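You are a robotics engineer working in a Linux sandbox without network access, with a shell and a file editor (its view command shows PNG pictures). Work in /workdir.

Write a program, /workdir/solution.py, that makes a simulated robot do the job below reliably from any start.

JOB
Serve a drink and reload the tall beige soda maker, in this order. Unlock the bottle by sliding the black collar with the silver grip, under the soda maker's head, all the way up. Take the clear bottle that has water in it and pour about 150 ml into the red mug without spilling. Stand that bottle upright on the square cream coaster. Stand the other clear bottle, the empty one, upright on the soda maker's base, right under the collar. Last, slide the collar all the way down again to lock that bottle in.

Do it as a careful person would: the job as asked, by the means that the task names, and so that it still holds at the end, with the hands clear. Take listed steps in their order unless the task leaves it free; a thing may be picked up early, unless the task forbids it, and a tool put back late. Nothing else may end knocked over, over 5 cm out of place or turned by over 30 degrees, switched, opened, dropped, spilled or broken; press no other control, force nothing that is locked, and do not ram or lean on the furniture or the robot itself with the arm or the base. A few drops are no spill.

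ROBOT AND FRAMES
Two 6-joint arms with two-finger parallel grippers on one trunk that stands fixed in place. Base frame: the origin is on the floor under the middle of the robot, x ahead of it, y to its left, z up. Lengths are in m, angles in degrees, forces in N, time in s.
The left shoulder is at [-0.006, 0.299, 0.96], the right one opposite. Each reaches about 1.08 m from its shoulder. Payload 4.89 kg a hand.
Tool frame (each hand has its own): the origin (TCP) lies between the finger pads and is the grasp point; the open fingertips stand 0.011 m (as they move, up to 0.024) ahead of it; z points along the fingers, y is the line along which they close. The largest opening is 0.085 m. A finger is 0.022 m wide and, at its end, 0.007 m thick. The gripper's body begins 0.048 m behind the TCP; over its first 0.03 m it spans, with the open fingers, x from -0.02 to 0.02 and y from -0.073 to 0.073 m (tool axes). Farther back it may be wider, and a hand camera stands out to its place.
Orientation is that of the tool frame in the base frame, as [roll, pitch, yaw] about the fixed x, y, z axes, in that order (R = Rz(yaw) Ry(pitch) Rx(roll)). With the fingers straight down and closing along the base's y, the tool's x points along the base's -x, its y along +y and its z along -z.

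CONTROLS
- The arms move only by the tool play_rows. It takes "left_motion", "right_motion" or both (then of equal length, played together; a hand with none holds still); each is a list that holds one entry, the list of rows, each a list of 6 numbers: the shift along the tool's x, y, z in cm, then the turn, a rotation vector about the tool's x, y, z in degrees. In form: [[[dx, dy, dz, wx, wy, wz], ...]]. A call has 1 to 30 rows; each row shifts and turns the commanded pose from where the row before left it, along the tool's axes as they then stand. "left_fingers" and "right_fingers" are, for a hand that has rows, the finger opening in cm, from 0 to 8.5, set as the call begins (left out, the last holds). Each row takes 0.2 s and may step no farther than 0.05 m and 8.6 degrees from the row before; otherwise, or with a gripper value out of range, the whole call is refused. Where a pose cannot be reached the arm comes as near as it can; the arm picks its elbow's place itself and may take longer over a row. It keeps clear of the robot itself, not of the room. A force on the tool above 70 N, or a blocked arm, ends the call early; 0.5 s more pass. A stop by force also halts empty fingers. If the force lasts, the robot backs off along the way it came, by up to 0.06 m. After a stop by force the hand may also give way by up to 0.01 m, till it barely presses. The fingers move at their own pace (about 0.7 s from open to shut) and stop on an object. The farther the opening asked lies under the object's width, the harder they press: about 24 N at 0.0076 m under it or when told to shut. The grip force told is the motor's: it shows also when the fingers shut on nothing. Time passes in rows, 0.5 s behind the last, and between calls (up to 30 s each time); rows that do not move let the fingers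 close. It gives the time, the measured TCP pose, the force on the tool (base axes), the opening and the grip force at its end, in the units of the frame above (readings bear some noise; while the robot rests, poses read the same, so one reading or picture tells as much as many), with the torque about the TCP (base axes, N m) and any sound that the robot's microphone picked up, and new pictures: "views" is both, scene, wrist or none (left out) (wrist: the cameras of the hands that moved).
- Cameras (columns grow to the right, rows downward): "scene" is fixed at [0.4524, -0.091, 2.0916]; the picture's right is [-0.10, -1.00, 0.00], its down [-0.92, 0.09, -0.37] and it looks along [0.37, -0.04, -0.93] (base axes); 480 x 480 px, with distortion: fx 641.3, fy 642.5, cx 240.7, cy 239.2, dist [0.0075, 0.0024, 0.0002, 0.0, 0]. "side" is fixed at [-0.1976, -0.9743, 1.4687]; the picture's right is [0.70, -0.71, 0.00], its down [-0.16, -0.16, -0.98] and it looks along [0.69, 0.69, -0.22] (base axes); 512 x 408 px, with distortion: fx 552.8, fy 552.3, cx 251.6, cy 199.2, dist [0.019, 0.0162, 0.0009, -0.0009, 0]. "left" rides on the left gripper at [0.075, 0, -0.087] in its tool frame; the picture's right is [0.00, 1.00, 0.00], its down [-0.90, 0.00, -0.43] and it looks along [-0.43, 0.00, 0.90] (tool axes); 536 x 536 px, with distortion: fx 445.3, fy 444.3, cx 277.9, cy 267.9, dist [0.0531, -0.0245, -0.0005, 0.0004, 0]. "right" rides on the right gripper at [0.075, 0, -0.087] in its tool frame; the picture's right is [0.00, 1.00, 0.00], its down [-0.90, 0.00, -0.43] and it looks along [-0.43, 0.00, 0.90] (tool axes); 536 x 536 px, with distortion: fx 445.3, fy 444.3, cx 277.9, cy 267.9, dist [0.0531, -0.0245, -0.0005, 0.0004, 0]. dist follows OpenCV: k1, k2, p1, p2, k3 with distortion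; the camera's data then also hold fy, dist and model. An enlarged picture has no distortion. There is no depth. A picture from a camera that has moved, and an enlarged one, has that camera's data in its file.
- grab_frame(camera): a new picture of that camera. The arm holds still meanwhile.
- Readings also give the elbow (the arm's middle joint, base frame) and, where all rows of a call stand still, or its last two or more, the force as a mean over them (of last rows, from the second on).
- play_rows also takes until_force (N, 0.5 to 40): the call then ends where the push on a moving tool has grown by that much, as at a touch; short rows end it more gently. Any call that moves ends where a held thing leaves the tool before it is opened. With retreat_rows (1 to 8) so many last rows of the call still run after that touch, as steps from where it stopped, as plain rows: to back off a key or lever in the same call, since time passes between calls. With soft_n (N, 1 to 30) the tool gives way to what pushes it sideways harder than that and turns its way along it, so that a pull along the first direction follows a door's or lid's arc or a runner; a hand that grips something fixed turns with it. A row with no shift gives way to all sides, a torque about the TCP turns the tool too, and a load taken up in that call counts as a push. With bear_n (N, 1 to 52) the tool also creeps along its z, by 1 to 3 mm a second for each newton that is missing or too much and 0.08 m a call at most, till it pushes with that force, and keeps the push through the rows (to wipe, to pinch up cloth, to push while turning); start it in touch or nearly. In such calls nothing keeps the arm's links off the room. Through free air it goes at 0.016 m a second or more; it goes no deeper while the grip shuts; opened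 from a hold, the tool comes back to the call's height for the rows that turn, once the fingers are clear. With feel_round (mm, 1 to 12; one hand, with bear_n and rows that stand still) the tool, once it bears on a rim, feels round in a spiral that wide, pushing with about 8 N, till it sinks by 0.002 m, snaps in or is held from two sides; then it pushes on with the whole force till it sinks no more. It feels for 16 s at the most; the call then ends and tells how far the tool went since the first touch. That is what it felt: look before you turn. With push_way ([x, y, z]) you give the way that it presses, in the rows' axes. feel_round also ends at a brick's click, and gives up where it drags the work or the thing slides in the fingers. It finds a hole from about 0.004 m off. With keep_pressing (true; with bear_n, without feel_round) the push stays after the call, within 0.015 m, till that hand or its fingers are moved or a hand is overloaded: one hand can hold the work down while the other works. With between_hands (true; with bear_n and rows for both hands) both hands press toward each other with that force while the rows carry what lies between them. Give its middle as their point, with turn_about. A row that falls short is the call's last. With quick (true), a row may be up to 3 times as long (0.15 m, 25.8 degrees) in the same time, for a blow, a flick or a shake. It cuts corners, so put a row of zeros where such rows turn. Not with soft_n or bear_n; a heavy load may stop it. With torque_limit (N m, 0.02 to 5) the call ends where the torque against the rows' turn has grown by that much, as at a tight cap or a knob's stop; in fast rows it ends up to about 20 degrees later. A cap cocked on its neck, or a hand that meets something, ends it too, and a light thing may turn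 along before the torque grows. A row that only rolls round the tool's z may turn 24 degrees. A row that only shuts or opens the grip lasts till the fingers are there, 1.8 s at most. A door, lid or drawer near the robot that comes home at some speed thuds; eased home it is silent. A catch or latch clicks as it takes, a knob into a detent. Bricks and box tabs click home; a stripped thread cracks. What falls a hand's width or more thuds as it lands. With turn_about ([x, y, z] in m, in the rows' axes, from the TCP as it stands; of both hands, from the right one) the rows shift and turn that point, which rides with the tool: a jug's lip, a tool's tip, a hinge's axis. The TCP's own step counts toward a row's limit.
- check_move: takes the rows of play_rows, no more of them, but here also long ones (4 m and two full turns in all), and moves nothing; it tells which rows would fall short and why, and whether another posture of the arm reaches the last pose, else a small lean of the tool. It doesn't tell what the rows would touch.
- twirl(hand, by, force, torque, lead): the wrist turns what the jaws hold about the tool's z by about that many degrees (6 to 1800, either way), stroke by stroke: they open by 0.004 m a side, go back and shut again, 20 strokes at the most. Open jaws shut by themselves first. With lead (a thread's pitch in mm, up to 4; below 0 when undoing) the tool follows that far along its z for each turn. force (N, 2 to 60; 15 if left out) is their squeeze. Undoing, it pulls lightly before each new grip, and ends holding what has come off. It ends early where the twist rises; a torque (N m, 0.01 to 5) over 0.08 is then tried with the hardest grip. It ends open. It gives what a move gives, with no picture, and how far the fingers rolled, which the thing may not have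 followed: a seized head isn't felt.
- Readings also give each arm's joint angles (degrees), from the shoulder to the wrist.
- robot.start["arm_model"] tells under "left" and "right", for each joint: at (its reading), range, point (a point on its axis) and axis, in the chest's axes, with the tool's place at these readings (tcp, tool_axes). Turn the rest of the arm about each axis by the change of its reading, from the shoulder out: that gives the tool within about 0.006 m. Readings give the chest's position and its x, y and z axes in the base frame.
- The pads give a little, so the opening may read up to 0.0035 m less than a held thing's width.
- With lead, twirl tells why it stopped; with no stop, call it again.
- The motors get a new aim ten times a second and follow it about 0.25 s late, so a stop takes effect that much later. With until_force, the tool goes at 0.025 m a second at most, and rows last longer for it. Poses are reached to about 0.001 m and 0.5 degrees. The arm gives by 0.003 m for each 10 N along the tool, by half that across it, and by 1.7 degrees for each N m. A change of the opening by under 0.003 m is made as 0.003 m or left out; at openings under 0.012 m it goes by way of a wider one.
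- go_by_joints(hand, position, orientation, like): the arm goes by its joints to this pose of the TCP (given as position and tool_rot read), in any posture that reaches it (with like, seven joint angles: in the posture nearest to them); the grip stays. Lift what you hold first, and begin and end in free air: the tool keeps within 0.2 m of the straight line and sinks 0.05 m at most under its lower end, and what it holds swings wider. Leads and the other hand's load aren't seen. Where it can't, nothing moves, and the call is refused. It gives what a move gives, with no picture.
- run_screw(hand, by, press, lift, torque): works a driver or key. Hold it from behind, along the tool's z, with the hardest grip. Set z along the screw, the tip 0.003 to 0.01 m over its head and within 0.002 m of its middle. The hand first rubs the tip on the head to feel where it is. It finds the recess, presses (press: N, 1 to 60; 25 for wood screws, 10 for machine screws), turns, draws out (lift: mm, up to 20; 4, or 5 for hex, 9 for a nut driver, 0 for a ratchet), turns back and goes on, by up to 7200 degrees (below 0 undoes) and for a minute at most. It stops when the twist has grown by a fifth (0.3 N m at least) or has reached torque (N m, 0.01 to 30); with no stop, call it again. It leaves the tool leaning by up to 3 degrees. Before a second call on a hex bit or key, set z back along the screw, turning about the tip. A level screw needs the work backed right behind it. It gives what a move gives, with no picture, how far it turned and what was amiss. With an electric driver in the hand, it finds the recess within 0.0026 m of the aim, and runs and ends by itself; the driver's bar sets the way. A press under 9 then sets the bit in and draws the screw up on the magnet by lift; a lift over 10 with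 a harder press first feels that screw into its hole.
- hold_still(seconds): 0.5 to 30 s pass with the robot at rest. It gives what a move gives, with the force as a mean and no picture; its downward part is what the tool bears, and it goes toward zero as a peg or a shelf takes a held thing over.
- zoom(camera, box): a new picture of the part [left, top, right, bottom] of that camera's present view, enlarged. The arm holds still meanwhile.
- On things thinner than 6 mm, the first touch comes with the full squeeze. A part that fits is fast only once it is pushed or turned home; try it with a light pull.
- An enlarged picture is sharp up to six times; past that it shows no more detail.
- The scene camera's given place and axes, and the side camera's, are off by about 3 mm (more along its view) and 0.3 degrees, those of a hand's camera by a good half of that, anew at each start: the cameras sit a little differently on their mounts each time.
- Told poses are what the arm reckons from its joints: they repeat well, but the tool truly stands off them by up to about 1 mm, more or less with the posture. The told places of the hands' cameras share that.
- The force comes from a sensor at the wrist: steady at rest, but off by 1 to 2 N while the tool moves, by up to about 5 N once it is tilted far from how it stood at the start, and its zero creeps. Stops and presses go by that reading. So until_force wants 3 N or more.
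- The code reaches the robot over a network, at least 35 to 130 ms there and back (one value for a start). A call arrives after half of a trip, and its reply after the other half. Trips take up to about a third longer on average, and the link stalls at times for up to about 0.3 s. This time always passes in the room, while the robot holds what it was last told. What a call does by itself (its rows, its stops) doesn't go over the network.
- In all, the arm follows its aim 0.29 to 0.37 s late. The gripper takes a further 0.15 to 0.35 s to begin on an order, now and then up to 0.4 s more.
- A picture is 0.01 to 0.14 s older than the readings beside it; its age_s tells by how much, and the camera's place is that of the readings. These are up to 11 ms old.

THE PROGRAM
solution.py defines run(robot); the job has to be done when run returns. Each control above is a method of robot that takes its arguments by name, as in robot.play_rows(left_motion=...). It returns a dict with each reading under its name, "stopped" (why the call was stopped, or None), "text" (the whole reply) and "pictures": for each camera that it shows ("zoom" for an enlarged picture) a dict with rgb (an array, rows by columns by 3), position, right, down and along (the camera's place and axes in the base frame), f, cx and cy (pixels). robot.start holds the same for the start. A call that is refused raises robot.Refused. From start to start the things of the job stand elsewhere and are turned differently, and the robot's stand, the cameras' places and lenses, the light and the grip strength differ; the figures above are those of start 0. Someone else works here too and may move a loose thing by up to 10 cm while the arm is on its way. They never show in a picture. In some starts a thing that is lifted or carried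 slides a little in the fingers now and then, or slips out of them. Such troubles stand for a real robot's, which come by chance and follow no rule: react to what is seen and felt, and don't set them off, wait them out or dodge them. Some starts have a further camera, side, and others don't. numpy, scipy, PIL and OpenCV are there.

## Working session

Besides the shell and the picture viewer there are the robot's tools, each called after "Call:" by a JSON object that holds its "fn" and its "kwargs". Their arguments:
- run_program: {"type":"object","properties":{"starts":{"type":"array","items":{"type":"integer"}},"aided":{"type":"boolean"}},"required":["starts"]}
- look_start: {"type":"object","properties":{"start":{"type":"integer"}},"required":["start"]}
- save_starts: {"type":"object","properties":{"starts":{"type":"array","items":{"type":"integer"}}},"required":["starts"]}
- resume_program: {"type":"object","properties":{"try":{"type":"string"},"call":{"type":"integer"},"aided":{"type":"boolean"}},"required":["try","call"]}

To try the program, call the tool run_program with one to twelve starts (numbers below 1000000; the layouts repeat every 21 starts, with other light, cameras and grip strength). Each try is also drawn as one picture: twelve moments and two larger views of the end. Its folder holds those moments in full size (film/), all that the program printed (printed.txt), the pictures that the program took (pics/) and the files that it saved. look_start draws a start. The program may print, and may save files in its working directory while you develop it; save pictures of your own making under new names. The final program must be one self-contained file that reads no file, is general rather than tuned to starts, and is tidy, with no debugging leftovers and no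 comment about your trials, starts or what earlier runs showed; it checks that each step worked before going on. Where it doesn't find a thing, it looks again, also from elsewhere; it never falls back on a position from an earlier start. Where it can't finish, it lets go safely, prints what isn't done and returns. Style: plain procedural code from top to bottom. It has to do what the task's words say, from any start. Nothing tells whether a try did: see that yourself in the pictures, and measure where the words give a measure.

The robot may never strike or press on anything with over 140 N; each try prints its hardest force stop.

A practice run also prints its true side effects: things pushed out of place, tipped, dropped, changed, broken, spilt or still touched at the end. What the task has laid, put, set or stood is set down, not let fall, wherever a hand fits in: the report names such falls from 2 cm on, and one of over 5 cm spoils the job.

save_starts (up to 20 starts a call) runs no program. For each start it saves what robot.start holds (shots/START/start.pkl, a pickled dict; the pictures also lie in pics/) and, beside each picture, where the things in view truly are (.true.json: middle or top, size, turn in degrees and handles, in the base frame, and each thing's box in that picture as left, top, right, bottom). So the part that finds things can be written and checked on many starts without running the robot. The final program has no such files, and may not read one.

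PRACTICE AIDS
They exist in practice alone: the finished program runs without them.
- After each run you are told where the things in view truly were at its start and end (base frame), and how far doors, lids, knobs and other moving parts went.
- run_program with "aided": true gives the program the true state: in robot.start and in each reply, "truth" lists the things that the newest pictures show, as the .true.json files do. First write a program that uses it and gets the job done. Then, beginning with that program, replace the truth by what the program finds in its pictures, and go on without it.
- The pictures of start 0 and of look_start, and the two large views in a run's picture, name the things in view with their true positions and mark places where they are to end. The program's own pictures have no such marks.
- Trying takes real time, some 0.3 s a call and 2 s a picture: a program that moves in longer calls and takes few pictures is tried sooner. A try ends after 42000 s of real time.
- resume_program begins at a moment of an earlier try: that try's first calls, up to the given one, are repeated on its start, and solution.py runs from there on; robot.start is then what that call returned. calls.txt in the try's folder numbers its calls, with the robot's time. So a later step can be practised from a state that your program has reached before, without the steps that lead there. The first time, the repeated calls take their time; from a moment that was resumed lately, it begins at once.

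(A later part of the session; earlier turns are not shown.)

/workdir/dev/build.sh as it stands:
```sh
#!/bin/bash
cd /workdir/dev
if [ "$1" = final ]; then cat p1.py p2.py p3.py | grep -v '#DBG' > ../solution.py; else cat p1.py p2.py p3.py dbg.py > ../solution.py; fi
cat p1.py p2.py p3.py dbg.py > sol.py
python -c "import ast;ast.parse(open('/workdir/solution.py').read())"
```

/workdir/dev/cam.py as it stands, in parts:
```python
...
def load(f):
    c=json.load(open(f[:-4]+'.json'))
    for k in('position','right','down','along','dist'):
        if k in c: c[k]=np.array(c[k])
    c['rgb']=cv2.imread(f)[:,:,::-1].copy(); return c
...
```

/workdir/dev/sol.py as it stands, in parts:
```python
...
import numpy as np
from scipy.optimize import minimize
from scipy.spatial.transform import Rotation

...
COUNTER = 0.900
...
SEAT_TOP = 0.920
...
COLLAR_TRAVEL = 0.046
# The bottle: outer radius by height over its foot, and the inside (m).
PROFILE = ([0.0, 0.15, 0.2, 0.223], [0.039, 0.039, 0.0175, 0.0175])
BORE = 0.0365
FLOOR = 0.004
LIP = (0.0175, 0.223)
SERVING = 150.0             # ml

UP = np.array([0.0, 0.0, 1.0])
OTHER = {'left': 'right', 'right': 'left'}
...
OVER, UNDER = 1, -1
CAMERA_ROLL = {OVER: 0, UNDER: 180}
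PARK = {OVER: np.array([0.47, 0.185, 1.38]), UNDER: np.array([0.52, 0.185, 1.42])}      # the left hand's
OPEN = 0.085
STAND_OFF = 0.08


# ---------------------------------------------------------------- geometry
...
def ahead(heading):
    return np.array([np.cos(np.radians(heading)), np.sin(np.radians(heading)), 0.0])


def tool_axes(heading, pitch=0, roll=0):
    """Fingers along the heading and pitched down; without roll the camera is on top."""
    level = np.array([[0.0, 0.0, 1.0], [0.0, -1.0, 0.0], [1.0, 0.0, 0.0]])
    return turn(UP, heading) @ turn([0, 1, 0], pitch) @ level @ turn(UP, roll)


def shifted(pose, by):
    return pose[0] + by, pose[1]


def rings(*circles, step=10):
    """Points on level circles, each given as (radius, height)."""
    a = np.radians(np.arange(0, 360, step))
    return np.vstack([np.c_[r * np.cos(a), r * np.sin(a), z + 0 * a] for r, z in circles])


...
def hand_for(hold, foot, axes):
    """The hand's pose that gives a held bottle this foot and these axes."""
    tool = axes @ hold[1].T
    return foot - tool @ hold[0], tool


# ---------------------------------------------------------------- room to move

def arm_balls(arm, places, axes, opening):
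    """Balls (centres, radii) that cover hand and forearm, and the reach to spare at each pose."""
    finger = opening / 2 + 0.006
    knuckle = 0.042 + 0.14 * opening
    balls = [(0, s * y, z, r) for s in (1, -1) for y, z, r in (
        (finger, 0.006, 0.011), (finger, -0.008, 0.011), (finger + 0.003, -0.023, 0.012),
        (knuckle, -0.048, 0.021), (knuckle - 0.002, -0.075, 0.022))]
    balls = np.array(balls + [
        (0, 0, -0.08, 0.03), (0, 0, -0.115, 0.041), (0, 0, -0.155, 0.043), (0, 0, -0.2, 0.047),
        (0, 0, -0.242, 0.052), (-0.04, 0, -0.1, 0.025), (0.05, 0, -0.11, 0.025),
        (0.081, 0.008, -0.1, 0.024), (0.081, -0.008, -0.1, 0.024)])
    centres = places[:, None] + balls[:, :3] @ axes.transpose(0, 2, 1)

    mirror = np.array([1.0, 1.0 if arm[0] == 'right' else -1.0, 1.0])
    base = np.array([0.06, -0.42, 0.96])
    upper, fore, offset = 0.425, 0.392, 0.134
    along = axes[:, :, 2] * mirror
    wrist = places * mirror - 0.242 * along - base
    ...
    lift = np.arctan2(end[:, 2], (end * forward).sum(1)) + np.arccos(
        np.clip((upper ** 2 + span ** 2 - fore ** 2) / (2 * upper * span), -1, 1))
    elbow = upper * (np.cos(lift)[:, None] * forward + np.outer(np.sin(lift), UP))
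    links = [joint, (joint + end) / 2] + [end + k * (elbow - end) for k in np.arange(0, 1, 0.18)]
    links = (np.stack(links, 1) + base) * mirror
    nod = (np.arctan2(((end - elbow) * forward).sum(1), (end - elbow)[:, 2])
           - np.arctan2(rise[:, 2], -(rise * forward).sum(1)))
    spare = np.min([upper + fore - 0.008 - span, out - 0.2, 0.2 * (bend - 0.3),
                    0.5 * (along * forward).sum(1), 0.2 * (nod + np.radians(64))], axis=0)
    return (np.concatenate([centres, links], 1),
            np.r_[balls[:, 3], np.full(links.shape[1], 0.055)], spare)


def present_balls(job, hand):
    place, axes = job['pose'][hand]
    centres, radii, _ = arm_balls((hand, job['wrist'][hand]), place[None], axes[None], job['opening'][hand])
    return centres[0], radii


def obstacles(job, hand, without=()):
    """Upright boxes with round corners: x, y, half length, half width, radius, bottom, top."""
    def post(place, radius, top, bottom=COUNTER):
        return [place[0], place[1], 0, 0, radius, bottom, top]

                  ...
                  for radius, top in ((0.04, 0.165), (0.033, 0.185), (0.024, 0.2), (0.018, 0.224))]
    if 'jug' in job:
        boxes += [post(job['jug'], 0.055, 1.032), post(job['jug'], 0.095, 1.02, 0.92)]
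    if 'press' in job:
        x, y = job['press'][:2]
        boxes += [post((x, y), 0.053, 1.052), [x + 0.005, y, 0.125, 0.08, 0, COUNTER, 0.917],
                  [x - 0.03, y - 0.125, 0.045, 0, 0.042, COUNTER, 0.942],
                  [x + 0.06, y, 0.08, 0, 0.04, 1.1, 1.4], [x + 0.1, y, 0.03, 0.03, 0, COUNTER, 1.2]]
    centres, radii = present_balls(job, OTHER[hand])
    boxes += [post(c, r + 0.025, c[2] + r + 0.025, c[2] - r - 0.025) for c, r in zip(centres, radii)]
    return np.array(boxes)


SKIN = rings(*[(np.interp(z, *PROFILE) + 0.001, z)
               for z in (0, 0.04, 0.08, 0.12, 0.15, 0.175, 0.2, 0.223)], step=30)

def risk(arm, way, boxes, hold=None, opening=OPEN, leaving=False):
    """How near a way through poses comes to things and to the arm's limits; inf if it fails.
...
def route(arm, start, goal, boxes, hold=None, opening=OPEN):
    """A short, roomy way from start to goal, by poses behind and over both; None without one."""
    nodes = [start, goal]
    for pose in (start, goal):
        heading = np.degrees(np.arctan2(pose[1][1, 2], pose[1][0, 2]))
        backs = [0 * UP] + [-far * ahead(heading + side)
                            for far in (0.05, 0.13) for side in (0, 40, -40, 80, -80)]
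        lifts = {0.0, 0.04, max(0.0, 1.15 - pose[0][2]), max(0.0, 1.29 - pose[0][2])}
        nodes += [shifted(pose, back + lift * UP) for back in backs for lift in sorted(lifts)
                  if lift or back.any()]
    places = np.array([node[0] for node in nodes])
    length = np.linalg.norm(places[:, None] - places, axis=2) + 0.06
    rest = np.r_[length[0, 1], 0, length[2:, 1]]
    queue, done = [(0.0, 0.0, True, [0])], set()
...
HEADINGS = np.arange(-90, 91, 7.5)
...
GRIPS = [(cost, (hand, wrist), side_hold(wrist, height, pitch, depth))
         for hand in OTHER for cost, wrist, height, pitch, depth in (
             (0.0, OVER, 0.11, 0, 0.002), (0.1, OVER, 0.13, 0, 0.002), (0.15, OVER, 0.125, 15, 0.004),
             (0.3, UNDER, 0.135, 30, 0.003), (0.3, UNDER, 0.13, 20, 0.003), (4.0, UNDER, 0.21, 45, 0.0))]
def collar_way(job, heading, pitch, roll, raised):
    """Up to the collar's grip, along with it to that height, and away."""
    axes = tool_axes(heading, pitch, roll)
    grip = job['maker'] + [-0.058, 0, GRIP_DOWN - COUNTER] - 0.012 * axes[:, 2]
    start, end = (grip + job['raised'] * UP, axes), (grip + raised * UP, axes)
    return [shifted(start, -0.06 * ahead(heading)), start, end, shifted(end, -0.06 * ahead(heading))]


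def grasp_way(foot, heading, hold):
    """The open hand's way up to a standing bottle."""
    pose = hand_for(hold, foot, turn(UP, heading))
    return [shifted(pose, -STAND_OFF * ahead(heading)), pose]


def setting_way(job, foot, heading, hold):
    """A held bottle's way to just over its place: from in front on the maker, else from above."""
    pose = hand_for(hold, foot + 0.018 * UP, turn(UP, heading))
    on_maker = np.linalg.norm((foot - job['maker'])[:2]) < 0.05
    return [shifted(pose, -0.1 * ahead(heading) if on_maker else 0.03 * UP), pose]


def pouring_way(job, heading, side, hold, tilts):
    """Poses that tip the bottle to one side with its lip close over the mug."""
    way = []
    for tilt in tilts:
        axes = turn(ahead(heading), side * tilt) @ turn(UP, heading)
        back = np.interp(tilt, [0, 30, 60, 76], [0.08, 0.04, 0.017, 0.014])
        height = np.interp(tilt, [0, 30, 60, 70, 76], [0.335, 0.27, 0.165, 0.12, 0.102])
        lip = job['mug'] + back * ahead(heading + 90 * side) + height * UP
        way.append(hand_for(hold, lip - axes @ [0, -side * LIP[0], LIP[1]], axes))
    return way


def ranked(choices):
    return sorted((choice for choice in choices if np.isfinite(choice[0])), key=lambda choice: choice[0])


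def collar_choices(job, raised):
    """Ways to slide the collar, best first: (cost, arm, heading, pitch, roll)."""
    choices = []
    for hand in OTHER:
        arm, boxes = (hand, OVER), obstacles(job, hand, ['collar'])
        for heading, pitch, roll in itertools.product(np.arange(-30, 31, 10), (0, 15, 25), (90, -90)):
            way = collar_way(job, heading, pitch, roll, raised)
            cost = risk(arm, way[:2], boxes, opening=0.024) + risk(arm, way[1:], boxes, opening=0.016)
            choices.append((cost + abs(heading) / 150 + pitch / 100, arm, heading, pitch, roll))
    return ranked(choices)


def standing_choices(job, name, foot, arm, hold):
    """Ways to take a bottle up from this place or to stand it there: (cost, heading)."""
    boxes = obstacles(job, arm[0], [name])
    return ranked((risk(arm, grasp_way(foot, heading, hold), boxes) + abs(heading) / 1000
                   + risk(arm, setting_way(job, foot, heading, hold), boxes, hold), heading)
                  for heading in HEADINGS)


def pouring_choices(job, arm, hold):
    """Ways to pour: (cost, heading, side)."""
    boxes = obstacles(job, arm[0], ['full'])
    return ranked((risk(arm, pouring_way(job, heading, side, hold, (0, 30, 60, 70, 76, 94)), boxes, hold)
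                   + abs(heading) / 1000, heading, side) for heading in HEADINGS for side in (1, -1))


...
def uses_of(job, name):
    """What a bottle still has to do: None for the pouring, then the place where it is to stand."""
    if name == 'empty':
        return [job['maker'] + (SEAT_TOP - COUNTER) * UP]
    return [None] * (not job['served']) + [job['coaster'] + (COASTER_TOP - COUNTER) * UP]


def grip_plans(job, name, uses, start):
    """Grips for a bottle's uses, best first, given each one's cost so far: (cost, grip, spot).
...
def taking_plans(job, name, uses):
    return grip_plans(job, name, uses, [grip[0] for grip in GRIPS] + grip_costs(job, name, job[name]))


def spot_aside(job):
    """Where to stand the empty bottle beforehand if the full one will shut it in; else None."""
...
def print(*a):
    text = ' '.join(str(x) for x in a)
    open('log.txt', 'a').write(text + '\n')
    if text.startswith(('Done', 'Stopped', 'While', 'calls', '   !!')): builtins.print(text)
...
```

```bash
cd /workdir/dev && python - <<'E'
import pickle
for run in ('015_start5','014_start5','014_start1'):
    try: D=pickle.load(open('../runs/%s/dbg.pkl'%run,'rb'))
    except Exception as e: print(run,e); continue
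    seen=set()
    for c,a,r in D['calls']:
        if c=='check_move' and r['text'][:60] not in seen and len(seen)<4:
            seen.add(r['text'][:60]); print(run,{k:v for k,v in r.items() if k!='truth'})
D=pickle.load(open('../runs/013_start4/dbg.pkl','rb'))
for c,a,r in D['calls']:
    if r.get('stopped'): print({k:v for k,v in r.items() if k!='truth'}); break
E
cat ../runs/013_start4/log.txt
```

```text
015_start5 [Errno 2] No such file or directory: '../runs/015_start5/dbg.pkl'
{'stopped': "stopped in row 21 (left hand): the force on the tool changed by as much as was asked; the commanded pose now lies on the row's line, as far along as the tool got", 'text': "t: 120.1\nleft_position: [0.8025, 0.0992, 1.0368]\nleft_tool_rot: [-179.5, -86.4, -0.6]\nleft_contact_force: [2.1, -0.7, -1.4]\nleft_moment: [0.05, 0.17, 0.06]\nleft_grip_width: 0.0772\nleft_grip_force: 30.0\nleft_joint angles: [19.6, 32.8, 0.0, 82.1, 21.1, -109.4, 1.3]\nleft_elbow: [0.275, 0.336, 1.3171]\nright_position: [0.5202, -0.185, 1.4203]\nright_tool_rot: [-179.9, 21.6, -143.5]\nright_contact_force: [-0.5, 1.3, -2.1]\nright_moment: [-0.13, -0.16, -0.05]\nright_grip_width: 0.0851\nright_grip_force: 0.1\nright_joint angles: [6.9, -0.8, 0.0, 55.3, 73.6, 79.6, -27.8]\nright_elbow: [0.0529, -0.4141, 1.3849]\nleft joints allow a turn about the tool's z of: [170.0, -170.0]\nchest position: [0.0001, 0.0, 0.9601]\nchest axes: [[1.0, 0.0, 0.0], [0.0, 1.0, 0.0], [0.0, 0.0, 1.0]]\nstopped in row 21 (left hand): the force on the tool changed by as much as was asked; the commanded pose now lies on the row's line, as far along as the tool got", 't': 120.1, 'left_position': [0.8025, 0.0992, 1.0368], 'left_tool_rot': [-179.5, -86.4, -0.6], 'left_contact_force': [2.1, -0.7, -1.4], 'left_moment': [0.05, 0.17, 0.06],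 'left_grip_width': 0.0772, 'left_grip_force': 30.0, 'left_joint angles': [19.6, 32.8, 0.0, 82.1, 21.1, -109.4, 1.3], 'left_elbow': [0.275, 0.336, 1.3171], 'right_position': [0.5202, -0.185, 1.4203], 'right_tool_rot': [-179.9, 21.6, -143.5], 'right_contact_force': [-0.5, 1.3, -2.1], 'right_moment': [-0.13, -0.16, -0.05], 'right_grip_width': 0.0851, 'right_grip_force': 0.1, 'right_joint angles': [6.9, -0.8, 0.0, 55.3, 73.6, 79.6, -27.8], 'right_elbow': [0.0529, -0.4141, 1.3849], "left joints allow a turn about the tool's z of": [170.0, -170.0], 'chest position': [0.0001, 0.0, 0.9601], 'chest axes': [[1.0, 0.0, 0.0], [0.0, 1.0, 0.0], [0.0, 0.0, 1.0]], 'stopped in row 21 (left hand)': "the force on the tool changed by as much as was asked; the commanded pose now lies on the row's line, as far along as the tool got"}
   maker   #5 score 1.67 [0.80 0.28 0.58] d 0.81 err [-1.2 -1. ] kept [-1.2 -1. ]
   mug     #5 score 2.28 [0.80 0.86 0.62] d 0.66 err [ 3.9 -2. ] kept [ 3.9 -2. ] handle 345.0 -16.0
   coaster #5 score 2.61 [0.84 0.81 0.92] d 0.69 err [-0.9 -2. ] kept [-0.9 -2. ]
   empty   #5 score 1.33 [0.69 0.42 0.25] d 0.84 err [-2.  -1.3] kept [-2.  -1.3]
   press   #5 score 2.21 [0.61 0.71 0.86] d 0.82 [ 1.001 -0.301]
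   jug     #5 score 0.95 [0.00 0.32 0.64] d 0.74 [ 0.769 -0.509]
   maker   #11 score 1.96 [0.42 0.76 0.62] d 0.35 err [4.7 0.5] kept [4.7 0.5]
   collar z -46.0 F 0.5 [2.2, -0.4] 0.0095
   collar z -0.6 F -10.3 [1.1, 0.2] 0.0095
   collar z 0.9 F -15.9 [4.0, -0.2] 0.0095
   collar z 0.3 F -12.1 [1.4, -0.8] 0.0095
   collar z 0.1 F -4.3 [2.2, -0.7] 0.0095
   collar height 44.5 seen -2.5 42.0 46.0
   maker   #27 score 0.94 [0.25 0.54] d 0.38 err [3.2 1.1] kept [3.2 1.1]
take full ('left', 1) 0 -15.0 None
   full    #32 score 1.26 [0.22 0.54 0.35] d 0.25 err [3.2 1.4] kept [3.2 1.4]
   hold #40 [  2.6   4.3 -21.6   3.6] score 0.53 w 0.0788 true [0.3, 0.3, -20.6] tilt 4 mine 0.7
pour -7.5 1
   mug     #45 score 1.39 [0.00 0.65 0.60] d 0.68 err [ 3.6 -1.7] kept [ 3.6 -1.7] handle 345.0 -16.0
   hold #48 [ 0.4  2.8 -2.  -4.5] score 0.40 w 0.0779 true [-4.6, 0.3, 0.5] tilt 1 mine 0.8
   water 401 score 0.86
   tilt 81.9 -> 90.0 92.7 438.3282364933741
   log [(1.1, 433.2), (2.2, 395.5), (3.2, 375.1), (4.3, 356.8)] missing 5
   WEIGHT 136
   hold #60 [ 1.8 -1.8  9.8  6.5] score 0.23 w 0.0772 true [-4.5, -0.3, 0.1] tilt 0 mine 0.1
   water 231 score 0.75
   POURED 170
stand full coaster 0.0
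   coaster #65 score 1.27 [0.00 0.77 0.35] d 0.76 err [-0.  -2.9] kept [-0.  -2.9]
   hold #67 [-1.6  2.4 -1.8  0.4] score 0.72 w 0.0772 true [-4.6, 0.2, 0.2] tilt 0 mine 0.1
   touch stopped in row 21 (left hand): the force on the tool changed by as much as was asked; the commanded pose now lies on the row's line, as far along as the tool got foot 0.2 [2.1, -0.7, -1.4]
   full    #75 score 1.36 [0.48 0.46 0.29] d 0.27 err [4.1 2.4] kept [4.1 2.4]
take empty ('right', -1) 3 22.5 None
   empty   #80 score 1.35 [0.54 0.53 0.11] d 0.23 err [3.8 1.6] kept [3.8 1.6]
   hold #87 [ -0.4   0.2 -14.7   1.2] score 0.74 w 0.0763 true [-4.0, 0.0, -16.6] tilt 0 mine 0.2
stand empty maker 45.0
   maker   #92 score 1.05 [0.56 0.00 0.34] d 0.83 err [4.7 2.3] kept [3.2 1.1]
   hold #95 [-3.7  1.1 -3.6 -5.2] score 0.52 w 0.076 true [-2.4, -0.5, -6.5] tilt 5 mine 0.2
   touch stopped in row 14 (right hand): the force on the tool changed by as much as was asked; the commanded pose now lies on the row's line, as far along as the tool got foot 7.1 [0.2, 3.4, -0.2]
   empty   #105 score 1.28 [0.59 0.38 0.16] d 0.25 err [ 2.5 -0. ] kept [ 2.5 -0. ]
   neck offset [-3.2 -1.3  0. ] true [-3. -2.]
   touch stopped in row 9 (right hand): the force on the tool changed by as much as was asked; the commanded pose now lies on the row's line, as far along as the tool got foot 7.6 [-1.2, 3.2, -1.0]
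   neck offset [0.3 0.5 0. ] true [0. 0.]
   maker   #130 score 1.45 [0.43 0.54 0.33] d 0.38 err [2.3 0.2] kept [2.3 0.2]
   collar z 46.0 F -0.2 [-4.7, -0.7] 0.0101
   collar z 5.5 F 8.3 [-8.2, -0.1] 0.0101
   collar z 1.4 F 8.6 [-7.4, -0.2] 0.0101
   collar z -0.8 F 10.7 [-6.8, -0.7] 0.0101
   collar z -0.9 F 14.7 [-7.1, -0.4] 0.0101
   collar z -1.0 F 17.8 [-7.1, -0.2] 0.0101
   collar z -0.7 F 6.2 [-7.8, -0.5] 0.0101
   collar z -0.6 F 1.3 [-7.7, -0.4] 0.0101
   collar height 1.5 seen 42.0 -2.5 0.0
   maker   #150 score 1.34 [0.42 0.76] d 0.34 err [ 2.7 -0.2] kept [ 2.7 -0.2]
Done: about 170 ml served, and the soda maker is reloaded.
calls 151 looks 54 t 247.1 cpu 16
```

```bash
cd /workdir/dev && mkdir -p old && cp p1.py p2.py p3.py dbg.py old/ && python - <<'E'
s=open('p1.py').read()
def rep(a,b,n=1):
    global s
    assert s.count(a)>=1,a
    s=s.replace(a,b) if n==0 else s.replace(a,b,n)
rep("from scipy.optimize import minimize\n","")
rep('''PROFILE = ([0.0, 0.15, 0.2, 0.223], [0.039, 0.039, 0.0175, 0.0175])
BORE = 0.0365
FLOOR = 0.004
LIP = (0.0175, 0.223)
''','''PROFILE = ([0.0, 0.15, 0.2, 0.223], [0.04, 0.04, 0.018, 0.018])
WALL = 0.002
FLOOR = 0.004
LIP = (0.018, 0.223)
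ML_PER_M = 1e6 * np.pi * (PROFILE[1][0] - WALL) ** 2
''')
rep('''STAND_OFF = 0.08
''','''STAND_OFF = 0.08
LIFT = 0.028
''')
rep('''    return foot - tool @ hold[0], tool

''','''    return foot - tool @ hold[0], tool


def grip_height(hold):
    return -(hold[1].T @ hold[0])[2]


def watching(arm, target, offset=(0, 0, 0)):
    """A pose out of the way, from which the hand's camera faces the target."""
    hand, wrist = arm
    outward = 1 if hand == 'left' else -1
    place = (PARK[wrist] + offset) * [1, outward, 1]
    sight = target - place - ([-0.05, 0, 0.1] if wrist == OVER else [-0.1, 0, 0.05])
    heading = outward * np.clip(outward * heading_of(sight), -45, 18)
    pitch = np.degrees(np.arctan2(-sight[2], np.hypot(*sight[:2]))) - 21 * wrist
    return place, tool_axes(heading, np.clip(pitch, 0, 22 if wrist == OVER else 75), CAMERA_ROLL[wrist])


def resting(arm):
    return watching(arm, np.array([0.9, 0.0 if arm[0] == 'left' else -0.22, 1.05]))

''')
rep('''def tool_axes(''','''def heading_of(direction):
    return np.degrees(np.arctan2(direction[1], direction[0]))


def tool_axes(''')
rep('''                    0.5 * (along * forward).sum(1), 0.2 * (nod + np.radians(64))], axis=0)''',
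'''                    0.5 * (along * forward).sum(1), 0.3 * ((along * inward).sum(1) + 0.8),
                    0.2 * (nod + np.radians(64))], axis=0)''')
a=s.index('def present_balls'); b=s.index('    def post(')
s=s[:a]+'''def arm_of(job, hand):
    return hand, job['wrist'][hand]


def balls_at(job, arm, pose):
    centres, radii, _ = arm_balls(arm, pose[0][None], pose[1][None], job['opening'][arm[0]])
    return zip(centres[0], radii)


def obstacles(job, hand, without=(), other=None):
    """Upright boxes with round corners: x, y, half length, half width, radius, bottom, top.

    The other arm counts as resting, unless it is given as (arm, pose).
    """
'''+s[b:]
rep('''    centres, radii = present_balls(job, OTHER[hand])
    boxes += [post(c, r + 0.025, c[2] + r + 0.025, c[2] - r - 0.025) for c, r in zip(centres, radii)]
''','''    other = other or (arm_of(job, OTHER[hand]), resting(arm_of(job, OTHER[hand])))
    boxes += [post(c, r + 0.025, c[2] + r + 0.025, c[2] - r - 0.025) for c, r in balls_at(job, *other)]
''')
rep('''SKIN = rings(*[(np.interp(z, *PROFILE) + 0.001, z)
               for z in (0, 0.04,''','''# Points on a held bottle, with room under it in case it slides.
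SKIN = rings(*[(np.interp(z, *PROFILE), z)
               for z in (-0.012, 0.04,''')
rep('''        heading = np.degrees(np.arctan2(pose[1][1, 2], pose[1][0, 2]))
        backs = [0 * UP] + [-far * ahead(heading + side)''','''        backs = [0 * UP] + [-far * ahead(heading_of(pose[1][:, 2]) + side)''')
rep('''def grasp_way(''','''def steadying_way(job, heading, pitch, side):
    """The shut hand's way to just over a front corner of the maker's base."""
    axes = tool_axes(heading, pitch, CAMERA_ROLL[UNDER])
    corner = job['maker'] + [-0.053, 0.038 * side, SEAT_TOP - COUNTER]
    pose = (corner + 0.008 * UP - axes @ [0.011, 0, 0.024], axes)
    return [shifted(pose, 0.02 * UP - 0.03 * ahead(heading)), pose]


def grasp_way(''')
rep("foot + 0.018 * UP","foot + LIFT * UP")
rep("[0.08, 0.04, 0.017, 0.014]","[0.08, 0.04, 0.014, 0.011]")
a=s.index('def collar_choices'); b=s.index('def standing_choices')
s=s[:a]+'''def steadying_choices(job, hand, other):
    """Ways to hold the maker down beside the other arm, best first: (cost, way)."""
    boxes = obstacles(job, hand, other=other)
    ways = [steadying_way(job, *choice) for choice in itertools.product(HEADINGS[::2], (42, 55, 70), (1, -1))]
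    return ranked((risk((hand, UNDER), way, boxes, opening=0.0), way) for way in ways)


def collar_choices(job, raised):
    """Ways to slide the collar, upward with room to hold the maker down: (cost, arm, heading, pitch, roll)."""
    choices = []
    for hand, heading, pitch in itertools.product(OTHER, np.arange(-30, 31, 15), (0, 15, 25)):
        arm, boxes = (hand, OVER), obstacles(job, hand, ['collar'])
        for roll in (90, -90):
            way = collar_way(job, heading, pitch, roll, raised)
            cost = risk(arm, way[:2], boxes, opening=0.024) + risk(arm, way[1:], boxes, opening=0.016)
            if raised and np.isfinite(cost):
                holding = steadying_choices(job, OTHER[hand], (arm, way[1]))
                cost += holding[0][0] if holding else 10.0
            choices.append((cost + abs(heading) / 150 + pitch / 100, arm, heading, pitch, roll))
    return ranked(choices)


'''+s[b:]
open('p1.py','w').write(s)
E
cat > tplan.py <<'E'
import sys,pickle
from sol import *
from builtins import print
L=pickle.load(open('layouts.pkl','rb'))
def mk(l):
    P=lambda v,z=COUNTER: np.r_[v,z]
    return dict(maker=P(l['seat']),full=P(l['seat'],SEAT_TOP),empty=P(l['empty']),mug=P(l['mug']),handle=l['handle'],coaster=P(l['coaster']),press=P(l['press']),jug=P(l['jug']),raised=0,held=None,served=False,
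      wrist={h:UNDER for h in OTHER},opening={h:OPEN for h in OTHER})
def sim(job,only_collar=False):
    out=''
    def rt(arm,a,b,hold=None,op=OPEN,other=None):
        r=route(arm,a,b,obstacles(job,arm[0],other=other),hold,op); return '[%s]'%(len(r) if r else 'FAIL')
    nm=lambda arm: arm[0][0]+('O' if arm[1]==OVER else 'U')
    for raised in (COLLAR_TRAVEL,'full','empty',0):
        if not isinstance(raised,str):
            c=collar_choices(job,raised)
            if not c: return out+' FAIL collar'
            cost,arm,h,p,r=c[0]; w=collar_way(job,h,p,r,raised); job['wrist'][arm[0]]=arm[1]
            out+=' col %s%d/%d/%d %.1f'%(nm(arm),h,p,r,cost)+rt(arm,resting(arm),w[0],None,0.024)
            if raised:
                o=OTHER[arm[0]]; job['opening'][arm[0]]=0.01; s=steadying_choices(job,o,(arm,w[1]))
                if s:
                    z=s[0][1][1][1][:,2]
                    out+=' st %d/%d/%+.2f %.1f'%(round(heading_of(z)),round(np.degrees(np.arcsin(-z[2]))),s[0][1][1][0][1]-job['maker'][1],s[0][0])+rt((o,UNDER),resting((o,UNDER)),s[0][1][0],None,0.0,(arm,w[1]))
                else: out+=' NOSTEADY'
                job['opening'][arm[0]]=OPEN
                if only_collar: return out
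            job['raised']=raised
            continue
        name=raised
        if name=='full':
            sp=spot_aside(job)
            if sp is not None: out+=' ASIDE%s'%sp[:2].round(2); job['empty']=sp
        grip=None
        for k in range(8):
            uses=uses_of(job,name)
            if not job['held']:
                c=taking_plans(job,name,uses)
                if not c: return out+' FAIL '+name
                cost,grip,spot=c[0]; _,arm,hold=GRIPS[grip]; job['wrist'][arm[0]]=arm[1]
                c,h=standing_choices(job,name,job[name],arm,hold)[0]
                out+=' | %s %s G%d %d %.1f'%(name[0],nm(arm),grip%6,h,c)+rt(arm,resting(arm),grasp_way(job[name],h,hold)[0])
                at=setting_way(job,job[name],h,hold)[0]; job['held']=name
            else:
                c=grip_plans(job,name,uses,np.where(np.arange(len(GRIPS))==grip,0,np.inf))
                if not c: return out+' FAIL2 '+name
                spot=c[0][2]
            if spot is None and uses[0] is None:
                c,h,s=pouring_choices(job,arm,hold)[0]; w=pouring_way(job,h,s,hold,[0])[0]
                out+=' pour %d/%d %.1f'%(h,s,c)+rt(arm,at,w,hold); at=w; job['served']=True
                continue
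            to=uses[-1] if spot is None else spot
            c,h=standing_choices(job,name,to,arm,hold)[0]
            out+=' %s %d %.1f'%('set' if spot is None else 'SPOT%s'%spot[:2].round(2),h,c)+rt(arm,at,setting_way(job,to,h,hold)[0],hold)
            job['held']=None;job[name]=to
            out+=rt(arm,grasp_way(to,h,hold)[0],resting(arm))
            if spot is None: break
    return out
if __name__=='__main__':
    for s in range(int(sys.argv[1]),21,2):
        t=time.time();o=sim(mk(L[s]),len(sys.argv)>2);print(s,o,'%.0fs'%(time.time()-t),flush=True)
E
./build.sh; export OMP_NUM_THREADS=1; (python tplan.py 0 > a.txt &  python tplan.py 1 > b.txt; wait); sort -n a.txt b.txt
```

```text
0  col rO15/0/90 1.3[1] st -45/42/+0.05 0.5[2] | f lO G0 -22 0.8[1] pour -22/1 0.7[1] set 0 0.3[2][1] | e rU G3 -15 1.0[1] set 15 0.9[1][1] col rO15/0/-90 1.0[1] 6s
1  col rO15/0/-90 1.3[1] st -60/42/+0.05 0.6[2] | f lO G0 -15 0.6[1] pour -82/-1 0.9[3] set 0 0.3[2][1] | e rO G0 22 0.2[1] set 45 1.2[1][2] col lO-30/0/-90 1.4[1] 10s
2  col rO0/0/90 1.3[1] st -60/42/+0.05 0.6[2] | f lO G0 -15 0.7[1] pour -60/-1 0.5[3] set 0 0.3[2][1] | e rO G1 22 0.3[1] set 37 1.1[1][1] col rO15/0/90 1.1[1] 8s
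3  col lO-15/0/-90 10.8[1] NOSTEADY | f lO G0 -22 1.1[1] pour -60/-1 0.6[3] set 0 0.3[2][1] | e lU G3 -90 0.9[2] set -45 1.4[1][1] col lO-30/0/-90 1.8[1] 8s
4  col lO-15/0/-90 1.8[1] st 60/42/-0.05 1.1[1] | f lO G0 -15 0.7[1] pour 0/1 0.5[1] set 0 0.3[1][1] | e rU G3 22 0.5[1] set 45 2.0[1][2] col lO-30/0/-90 2.4[1] 6s
5  col rO15/0/90 1.3[1] st -45/42/+0.05 0.5[2] | f lO G0 -15 0.6[1] pour -67/-1 0.6[2] set 0 0.3[2][1] | e rO G0 0 0.2[1] set 22 0.7[1][1] col lO15/0/90 1.1[1] 7s
6  col lO-30/0/-90 3.0[1] st 60/55/-0.04 1.7[1] | f lO G0 -7 0.6[1] pour 0/-1 0.6[3] set 0 0.3[3][1] | e rU G3 15 0.2[1] set 30 1.4[1][1] col lO15/0/90 1.4[1] 9s
7  col rO15/0/90 2.6[1] st -60/42/+0.05 0.6[2] | f lO G0 -37 1.4[1] pour -7/-1 0.5[2] set 0 0.3[2][1] | e rO G1 60 0.5[1] set 30 1.1[1][1] col rO15/0/90 1.1[1] 9s
8  col rO15/0/90 1.3[1] st -60/42/+0.05 0.5[2] | f rO G0 7 0.7[1] pour 22/1 0.5[1] set 0 0.3[1][1] | e rO G0 0 0.3[1] set 30 0.9[1][2] col rO30/0/90 1.2[1] 6s
9  col rO0/0/-90 1.4[1] st -75/42/+0.05 0.7[2] | f lO G0 -30 1.1[1] pour -67/-1 0.6[2] set 0 0.3[2][1] | e rU G3 75 0.4[1] set 7 0.9[1][1] col rO15/0/90 1.0[1] 6s
10  col lO-15/0/-90 1.4[1] st 45/42/-0.05 0.7[2] | f lO G0 -15 0.7[1] SPOT[ 0.75 -0.04] 0 0.2[1][1] | f rO G0 0 0.2[1] pour 0/1 0.5[1] set 7 0.3[1][1] | e rU G4 0 0.9[1] set 22 0.7[1][1] col lO0/0/90 1.0[1] 9s
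11  col lO-30/0/-90 1.7[1] st 30/42/-0.04 0.8[1] | f lO G0 0 0.6[1] pour -30/-1 0.5[3] set 0 0.3[2][1] | e lU G4 -45 1.5[2] set -22 0.7[2][1] col lO-15/0/-90 1.0[1] 7s
12  col rO15/0/-90 2.7[1] st -60/42/+0.05 0.6[2] | f lO G0 -37 1.2[1] SPOT[ 0.69 -0.04] -7 0.2[2][1] | f rO G0 0 0.2[1] pour 22/1 0.6[1] set 7 0.3[2][1] | e rO G0 0 0.3[1] set 22 0.8[1][1] col rO15/0/90 1.2[1] 9s
13  col lO-30/0/-90 1.6[1] st 30/42/-0.04 0.7[1] | f lO G0 0 0.6[1] pour 0/1 0.5[2] set 0 0.3[1][1] | e rU G3 -15 0.3[1] set 37 2.0[1][1] col lO15/0/90 1.8[1] 7s
14  col lO0/0/-90 10.6[1] NOSTEADY | f lO G0 -30 0.8[1] pour -52/-1 0.6[3] set 0 0.3[2][1] | e lU G4 -82 0.8[2] set -15 0.6[1][1] col lO0/0/-90 1.0[1] 9s
15  col lO-30/15/-90 3.2[1] st 30/55/-0.04 1.5[2] | f lO G0 -7 0.6[1] pour 0/-1 0.6[3] set 0 0.4[3][1] | e rO G0 30 0.3[1] SPOT[ 0.75 -0.18] 0 0.2[1][1] | e lO G0 -7 0.2[1] set -30 0.7[3][2] col lO-30/0/-90 1.2[1] 16s
16  col rO15/0/90 1.2[1] st -45/42/+0.05 0.5[2] | f lO G0 -7 0.6[1] pour -60/-1 0.5[2] set -30 0.4[3][1] | e lU G4 -60 1.1[2] set -22 0.7[1][1] col lO0/0/-90 1.0[1] 8s
17  col rO15/0/-90 1.3[1] st -60/42/+0.05 0.6[2] | f lO G0 -15 0.7[1] pour -75/-1 0.7[3] set 0 0.4[2][1] | e rU G3 15 0.3[1] set 52 1.9[1][2] col rO30/0/90 1.6[1] 7s
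18  col rO15/0/90 1.3[1] st -45/42/+0.05 0.5[2] ASIDE[0.69 0.12] | f rO G0 30 0.8[1] pour 30/1 0.4[1] set 0 0.3[1][1] | e lO G0 0 0.2[1] set -15 0.6[1][1] col lO0/0/-90 0.9[1] 14s
19  col rO15/0/90 1.3[1] st -60/42/+0.05 0.6[2] | f lO G0 -22 0.9[1] pour -15/1 0.9[1] set 0 0.4[1][1] | e rO G0 -7 1.2[1] set 37 1.5[1][1] col rO15/0/90 1.2[1] 6s
20  col rO0/0/90 1.2[1] st -60/42/+0.05 0.6[2] | f rO G0 -7 1.2[1] pour 0/1 0.5[2] set 0 0.3[1][1] | e lO G0 -60 0.4[2] set -15 0.6[1][1] col lO0/0/-90 0.9[1] 5s
```

```bash
cd /workdir/dev && cat > t19.py <<'E'
from tplan import *
np.set_printoptions(precision=3,suppress=True)
def sw(job,heading,pitch,side,roll,px=-0.053,py=0.038):
    axes = tool_axes(heading, pitch, roll)
    corner = job['maker'] + [px, py * side, SEAT_TOP - COUNTER]
    tip=np.array([0.011,0,0.024]) if roll==180 else np.array([-0.011,0,0.024]) if roll==0 else np.array([0,0.007*np.sign(-axes[2,1]),0.024])
    pose = (corner + 0.008 * UP - axes @ tip, axes)
    return [shifted(pose, 0.02 * UP - 0.03 * ahead(heading)), pose]
for s in (3,14,6,15):
    job=mk(L[s]); print(s,{k:np.round(v,3) for k,v in L[s].items()})
    for hand in OTHER:
      for wrist,rolls in ((UNDER,(180,90,-90)),(OVER,(0,90,-90))):
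        boxes=obstacles(job,hand)
        c=ranked((risk((hand,wrist),sw(job,h,p,sd,r),boxes,opening=0),h,p,sd,r) for h in HEADINGS for p in (15,22,30,36,42,55,70) for sd in (1,-1) for r in rolls)
        print('  ',hand,wrist,len(c),[(round(x[0],1),*map(int,x[1:])) for x in c[:6]])
    print('   sliders',[(round(x[0],1),x[1][0],*map(int,x[2:])) for x in collar_choices(job,0.046)[:20]])
E
python t19.py
```

```text
3 {'seat': array([1.035, 0.07 ]), 'empty': array([ 0.896, -0.035]), 'mug': array([ 0.805, -0.262]), 'handle': np.float64(99.0), 'coaster': array([0.723, 0.13 ]), 'press': array([ 1.   , -0.245]), 'jug': array([ 0.825, -0.535])}
   left -1 194 [(0.4, -37, 42, 1, 180), (0.5, -30, 42, 1, 180), (0.5, -45, 42, 1, 180), (0.5, -22, 42, 1, 180), (0.5, -52, 42, 1, 180), (0.5, -15, 42, 1, 180)]
   left 1 20 [(0.5, -22, 22, 1, 0), (0.5, -30, 22, 1, 0), (0.5, -15, 22, 1, 0), (0.6, -7, 22, 1, 0), (0.6, -37, 22, 1, 0), (0.7, 0, 22, 1, 0)]
   right -1 13 [(1.0, 7, 36, 1, 180), (1.1, 7, 36, 1, -90), (1.2, 15, 36, 1, 180), (1.3, 15, 42, 1, 180), (1.3, 7, 30, 1, -90), (1.4, 7, 30, 1, 180)]
   right 1 0 []
   sliders [(np.float64(10.8), 'left', -15, 0, -90), (np.float64(10.8), 'left', -15, 0, 90), (np.float64(11.0), 'left', -30, 0, -90), (np.float64(11.0), 'left', -30, 0, 90)]
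14 {'seat': array([0.985, 0.159]), 'empty': array([0.849, 0.057]), 'mug': array([ 0.694, -0.186]), 'handle': np.float64(156.0), 'coaster': array([0.702, 0.072]), 'press': array([ 1.005, -0.2  ]), 'jug': array([ 0.77 , -0.435])}
   left -1 189 [(0.4, -37, 42, 1, 180), (0.5, -30, 42, 1, 180), (0.5, -45, 42, 1, 180), (0.5, -22, 42, 1, 180), (0.5, -52, 42, 1, 180), (0.5, -15, 42, 1, 180)]
   left 1 99 [(0.4, -37, 30, 1, 0), (0.4, -30, 30, 1, 0), (0.4, -22, 30, 1, 0), (0.4, -30, 36, 1, 0), (0.4, -15, 30, 1, 0), (0.5, -22, 36, 1, 0)]
   right -1 4 [(1.6, 15, 36, 1, 180), (1.9, 15, 36, 1, -90), (2.0, 15, 30, 1, 180), (2.1, 15, 30, 1, -90)]
   right 1 0 []
   sliders [(np.float64(10.6), 'left', 0, 0, -90), (np.float64(10.7), 'left', -15, 0, -90), (np.float64(10.7), 'left', -15, 0, 90), (np.float64(10.8), 'left', -30, 0, -90), (np.float64(10.8), 'left', -30, 0, 90), (np.float64(11.0), 'left', -15, 15, -90), (np.float64(11.0), 'left', -15, 15, 90), (np.float64(11.0), 'left', 0, 15, -90), (np.float64(11.0), 'left', 15, 0, -90), (np.float64(11.1), 'left', 0, 15, 90), (np.float64(11.1), 'left', 0, 0, 90), (np.float64(11.2), 'left', -30, 15, -90), (np.float64(11.2), 'left', -30, 15, 90), (np.float64(11.7), 'left', 15, 0, 90)]
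6 {'seat': array([0.985, 0.097]), 'empty': array([ 0.93 , -0.114]), 'mug': array([ 0.781, -0.018]), 'handle': np.float64(-150.0), 'coaster': array([0.703, 0.142]), 'press': array([ 1. , -0.3]), 'jug': array([ 0.72, -0.62])}
   left -1 305 [(0.4, -37, 42, 1, 180), (0.5, -30, 42, 1, 180), (0.5, -45, 42, 1, 180), (0.5, -22, 42, 1, 180), (0.5, -52, 42, 1, 180), (0.5, -60, 42, 1, 180)]
   left 1 92 [(0.4, -30, 30, 1, 0), (0.4, -37, 30, 1, 0), (0.4, -22, 30, 1, 0), (0.4, -15, 30, 1, 0), (0.5, -7, 30, 1, 0), (0.5, -22, 36, 1, 0)]
   right -1 53 [(1.0, -7, 55, -1, 180), (1.1, -7, 42, -1, 180), (1.1, -22, 42, -1, 180), (1.1, -15, 42, -1, 180), (1.2, -22, 42, -1, -90), (1.3, 0, 55, -1, 180)]
   right 1 0 []
   sliders [(np.float64(3.0), 'left', -30, 0, -90), (np.float64(3.0), 'left', -30, 0, 90), (np.float64(3.1), 'left', -15, 0, -90), (np.float64(3.2), 'left', 0, 0, -90), (np.float64(3.2), 'left', -15, 0, 90), (np.float64(3.3), 'left', -15, 15, -90), (np.float64(3.5), 'left', -15, 15, 90), (np.float64(3.7), 'left', 0, 0, 90), (np.float64(4.1), 'left', 15, 0, -90), (np.float64(10.8), 'left', 15, 0, 90)]
15 {'seat': array([0.985, 0.151]), 'empty': array([ 0.922, -0.03 ]), 'mug': array([0.719, 0.02 ]), 'handle': np.float64(-172.0), 'coaster': array([0.705, 0.153]), 'press': array([ 1.005, -0.2  ]), 'jug': array([ 0.77, -0.45])}
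   left -1 318 [(0.4, -37, 42, 1, 180), (0.5, -30, 42, 1, 180), (0.5, -45, 42, 1, 180), (0.5, -22, 42, 1, 180), (0.5, -52, 42, 1, 180), (0.5, -15, 42, 1, 180)]
   left 1 148 [(0.4, -30, 30, 1, 0), (0.4, -37, 30, 1, 0), (0.4, -22, 30, 1, 0), (0.4, -15, 30, 1, 0), (0.4, -30, 36, 1, 0), (0.4, -22, 36, 1, 0)]
   right -1 14 [(1.1, 22, 55, -1, 180), (1.1, 15, 55, -1, 180), (1.2, 30, 55, -1, 180), (1.4, -7, 42, -1, 180), (1.5, 0, 42, -1, 180), (1.6, -7, 42, -1, -90)]
   right 1 0 []
   sliders [(np.float64(3.2), 'left', -30, 15, -90), (np.float64(3.7), 'left', -30, 0, -90), (np.float64(10.5), 'left', 0, 0, -90), (np.float64(10.5), 'left', 0, 0, 90), (np.float64(10.6), 'left', -15, 0, -90), (np.float64(10.6), 'left', -15, 0, 90), (np.float64(10.7), 'left', 15, 0, -90), (np.float64(10.7), 'left', 15, 0, 90), (np.float64(10.8), 'left', -30, 0, 90), (np.float64(11.0), 'left', -15, 15, -90), (np.float64(11.0), 'left', -15, 15, 90), (np.float64(11.1), 'left', 0, 15, -90), (np.float64(11.1), 'left', 0, 15, 90), (np.float64(11.2), 'left', -30, 15, 90)]
```

```bash
cd /workdir/dev && python - <<'E'
s=open('p1.py').read()
a=s.index('def collar_choices'); b=s.index('def standing_choices')
s=s[:a]+'''def collar_choices(job, raised):
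    """Ways to slide the collar, upward with room to hold the maker down: (cost, arm, heading, pitch, roll)."""
    choices = []
    for arm in itertools.product(OTHER, (OVER, UNDER)):
        boxes = obstacles(job, arm[0], ['collar'])
        for heading, pitch, roll in itertools.product(np.arange(-30, 31, 15), (0, 15, 25), (90, -90)):
            way = collar_way(job, heading, pitch, roll, raised)
            cost = risk(arm, way[:2], boxes, opening=0.024) + risk(arm, way[1:], boxes, opening=0.016)
            if raised and np.isfinite(cost):
                holding = steadying_choices(job, OTHER[arm[0]], (arm, way[1]))
                cost += holding[0][0] if holding else 10.0
            cost += abs(heading) / 150 + pitch / 100 + (arm[1] == UNDER)
            choices.append((cost, arm, heading, pitch, roll))
    return ranked(choices)


'''+s[b:]
open('p1.py','w').write(s)
E
./build.sh; export OMP_NUM_THREADS=1; (python tplan.py 0 c > a.txt &  python tplan.py 1 c > b.txt; wait); sort -n a.txt b.txt
```

```text
0  col rO15/0/90 1.3[1] st -45/42/+0.05 0.5[2] 2s
1  col rO15/0/-90 1.3[1] st -60/42/+0.05 0.6[2] 2s
2  col rO0/0/90 1.3[1] st -60/42/+0.05 0.6[2] 2s
3  col rU15/15/-90 2.7[1] st -60/42/+0.05 0.5[2] 1s
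4  col lO-15/0/-90 1.8[1] st 60/42/-0.05 1.1[1] 2s
5  col rO15/0/90 1.3[1] st -45/42/+0.05 0.5[2] 2s
6  col rU15/0/90 2.4[1] st -45/42/+0.05 0.5[2] 1s
7  col rU0/15/90 2.6[1] st -60/42/+0.05 0.6[2] 1s
8  col rO15/0/90 1.3[1] st -60/42/+0.05 0.5[2] 2s
9  col rO0/0/-90 1.4[1] st -75/42/+0.05 0.7[2] 2s
10  col lO-15/0/-90 1.4[1] st 45/42/-0.05 0.7[2] 1s
11  col lO-30/0/-90 1.7[1] st 30/42/-0.04 0.8[1] 2s
12  col rU0/15/90 2.5[1] st -60/42/+0.05 0.5[2] 1s
13  col lO-30/0/-90 1.6[1] st 30/42/-0.04 0.7[1] 2s
14  col rU15/15/-90 3.0[1] st -60/42/+0.05 0.5[2] 2s
15  col rU30/15/-90 2.6[1] st -45/42/+0.05 0.5[2] 1s
16  col rO15/0/90 1.2[1] st -45/42/+0.05 0.5[2] 2s
17  col rO15/0/-90 1.3[1] st -60/42/+0.05 0.6[2] 2s
18  col rO15/0/90 1.3[1] st -45/42/+0.05 0.5[2] 2s
19  col rO15/0/90 1.3[1] st -60/42/+0.05 0.6[2] 2s
20  col rO0/0/90 1.2[1] st -60/42/+0.05 0.6[2] 2s
```

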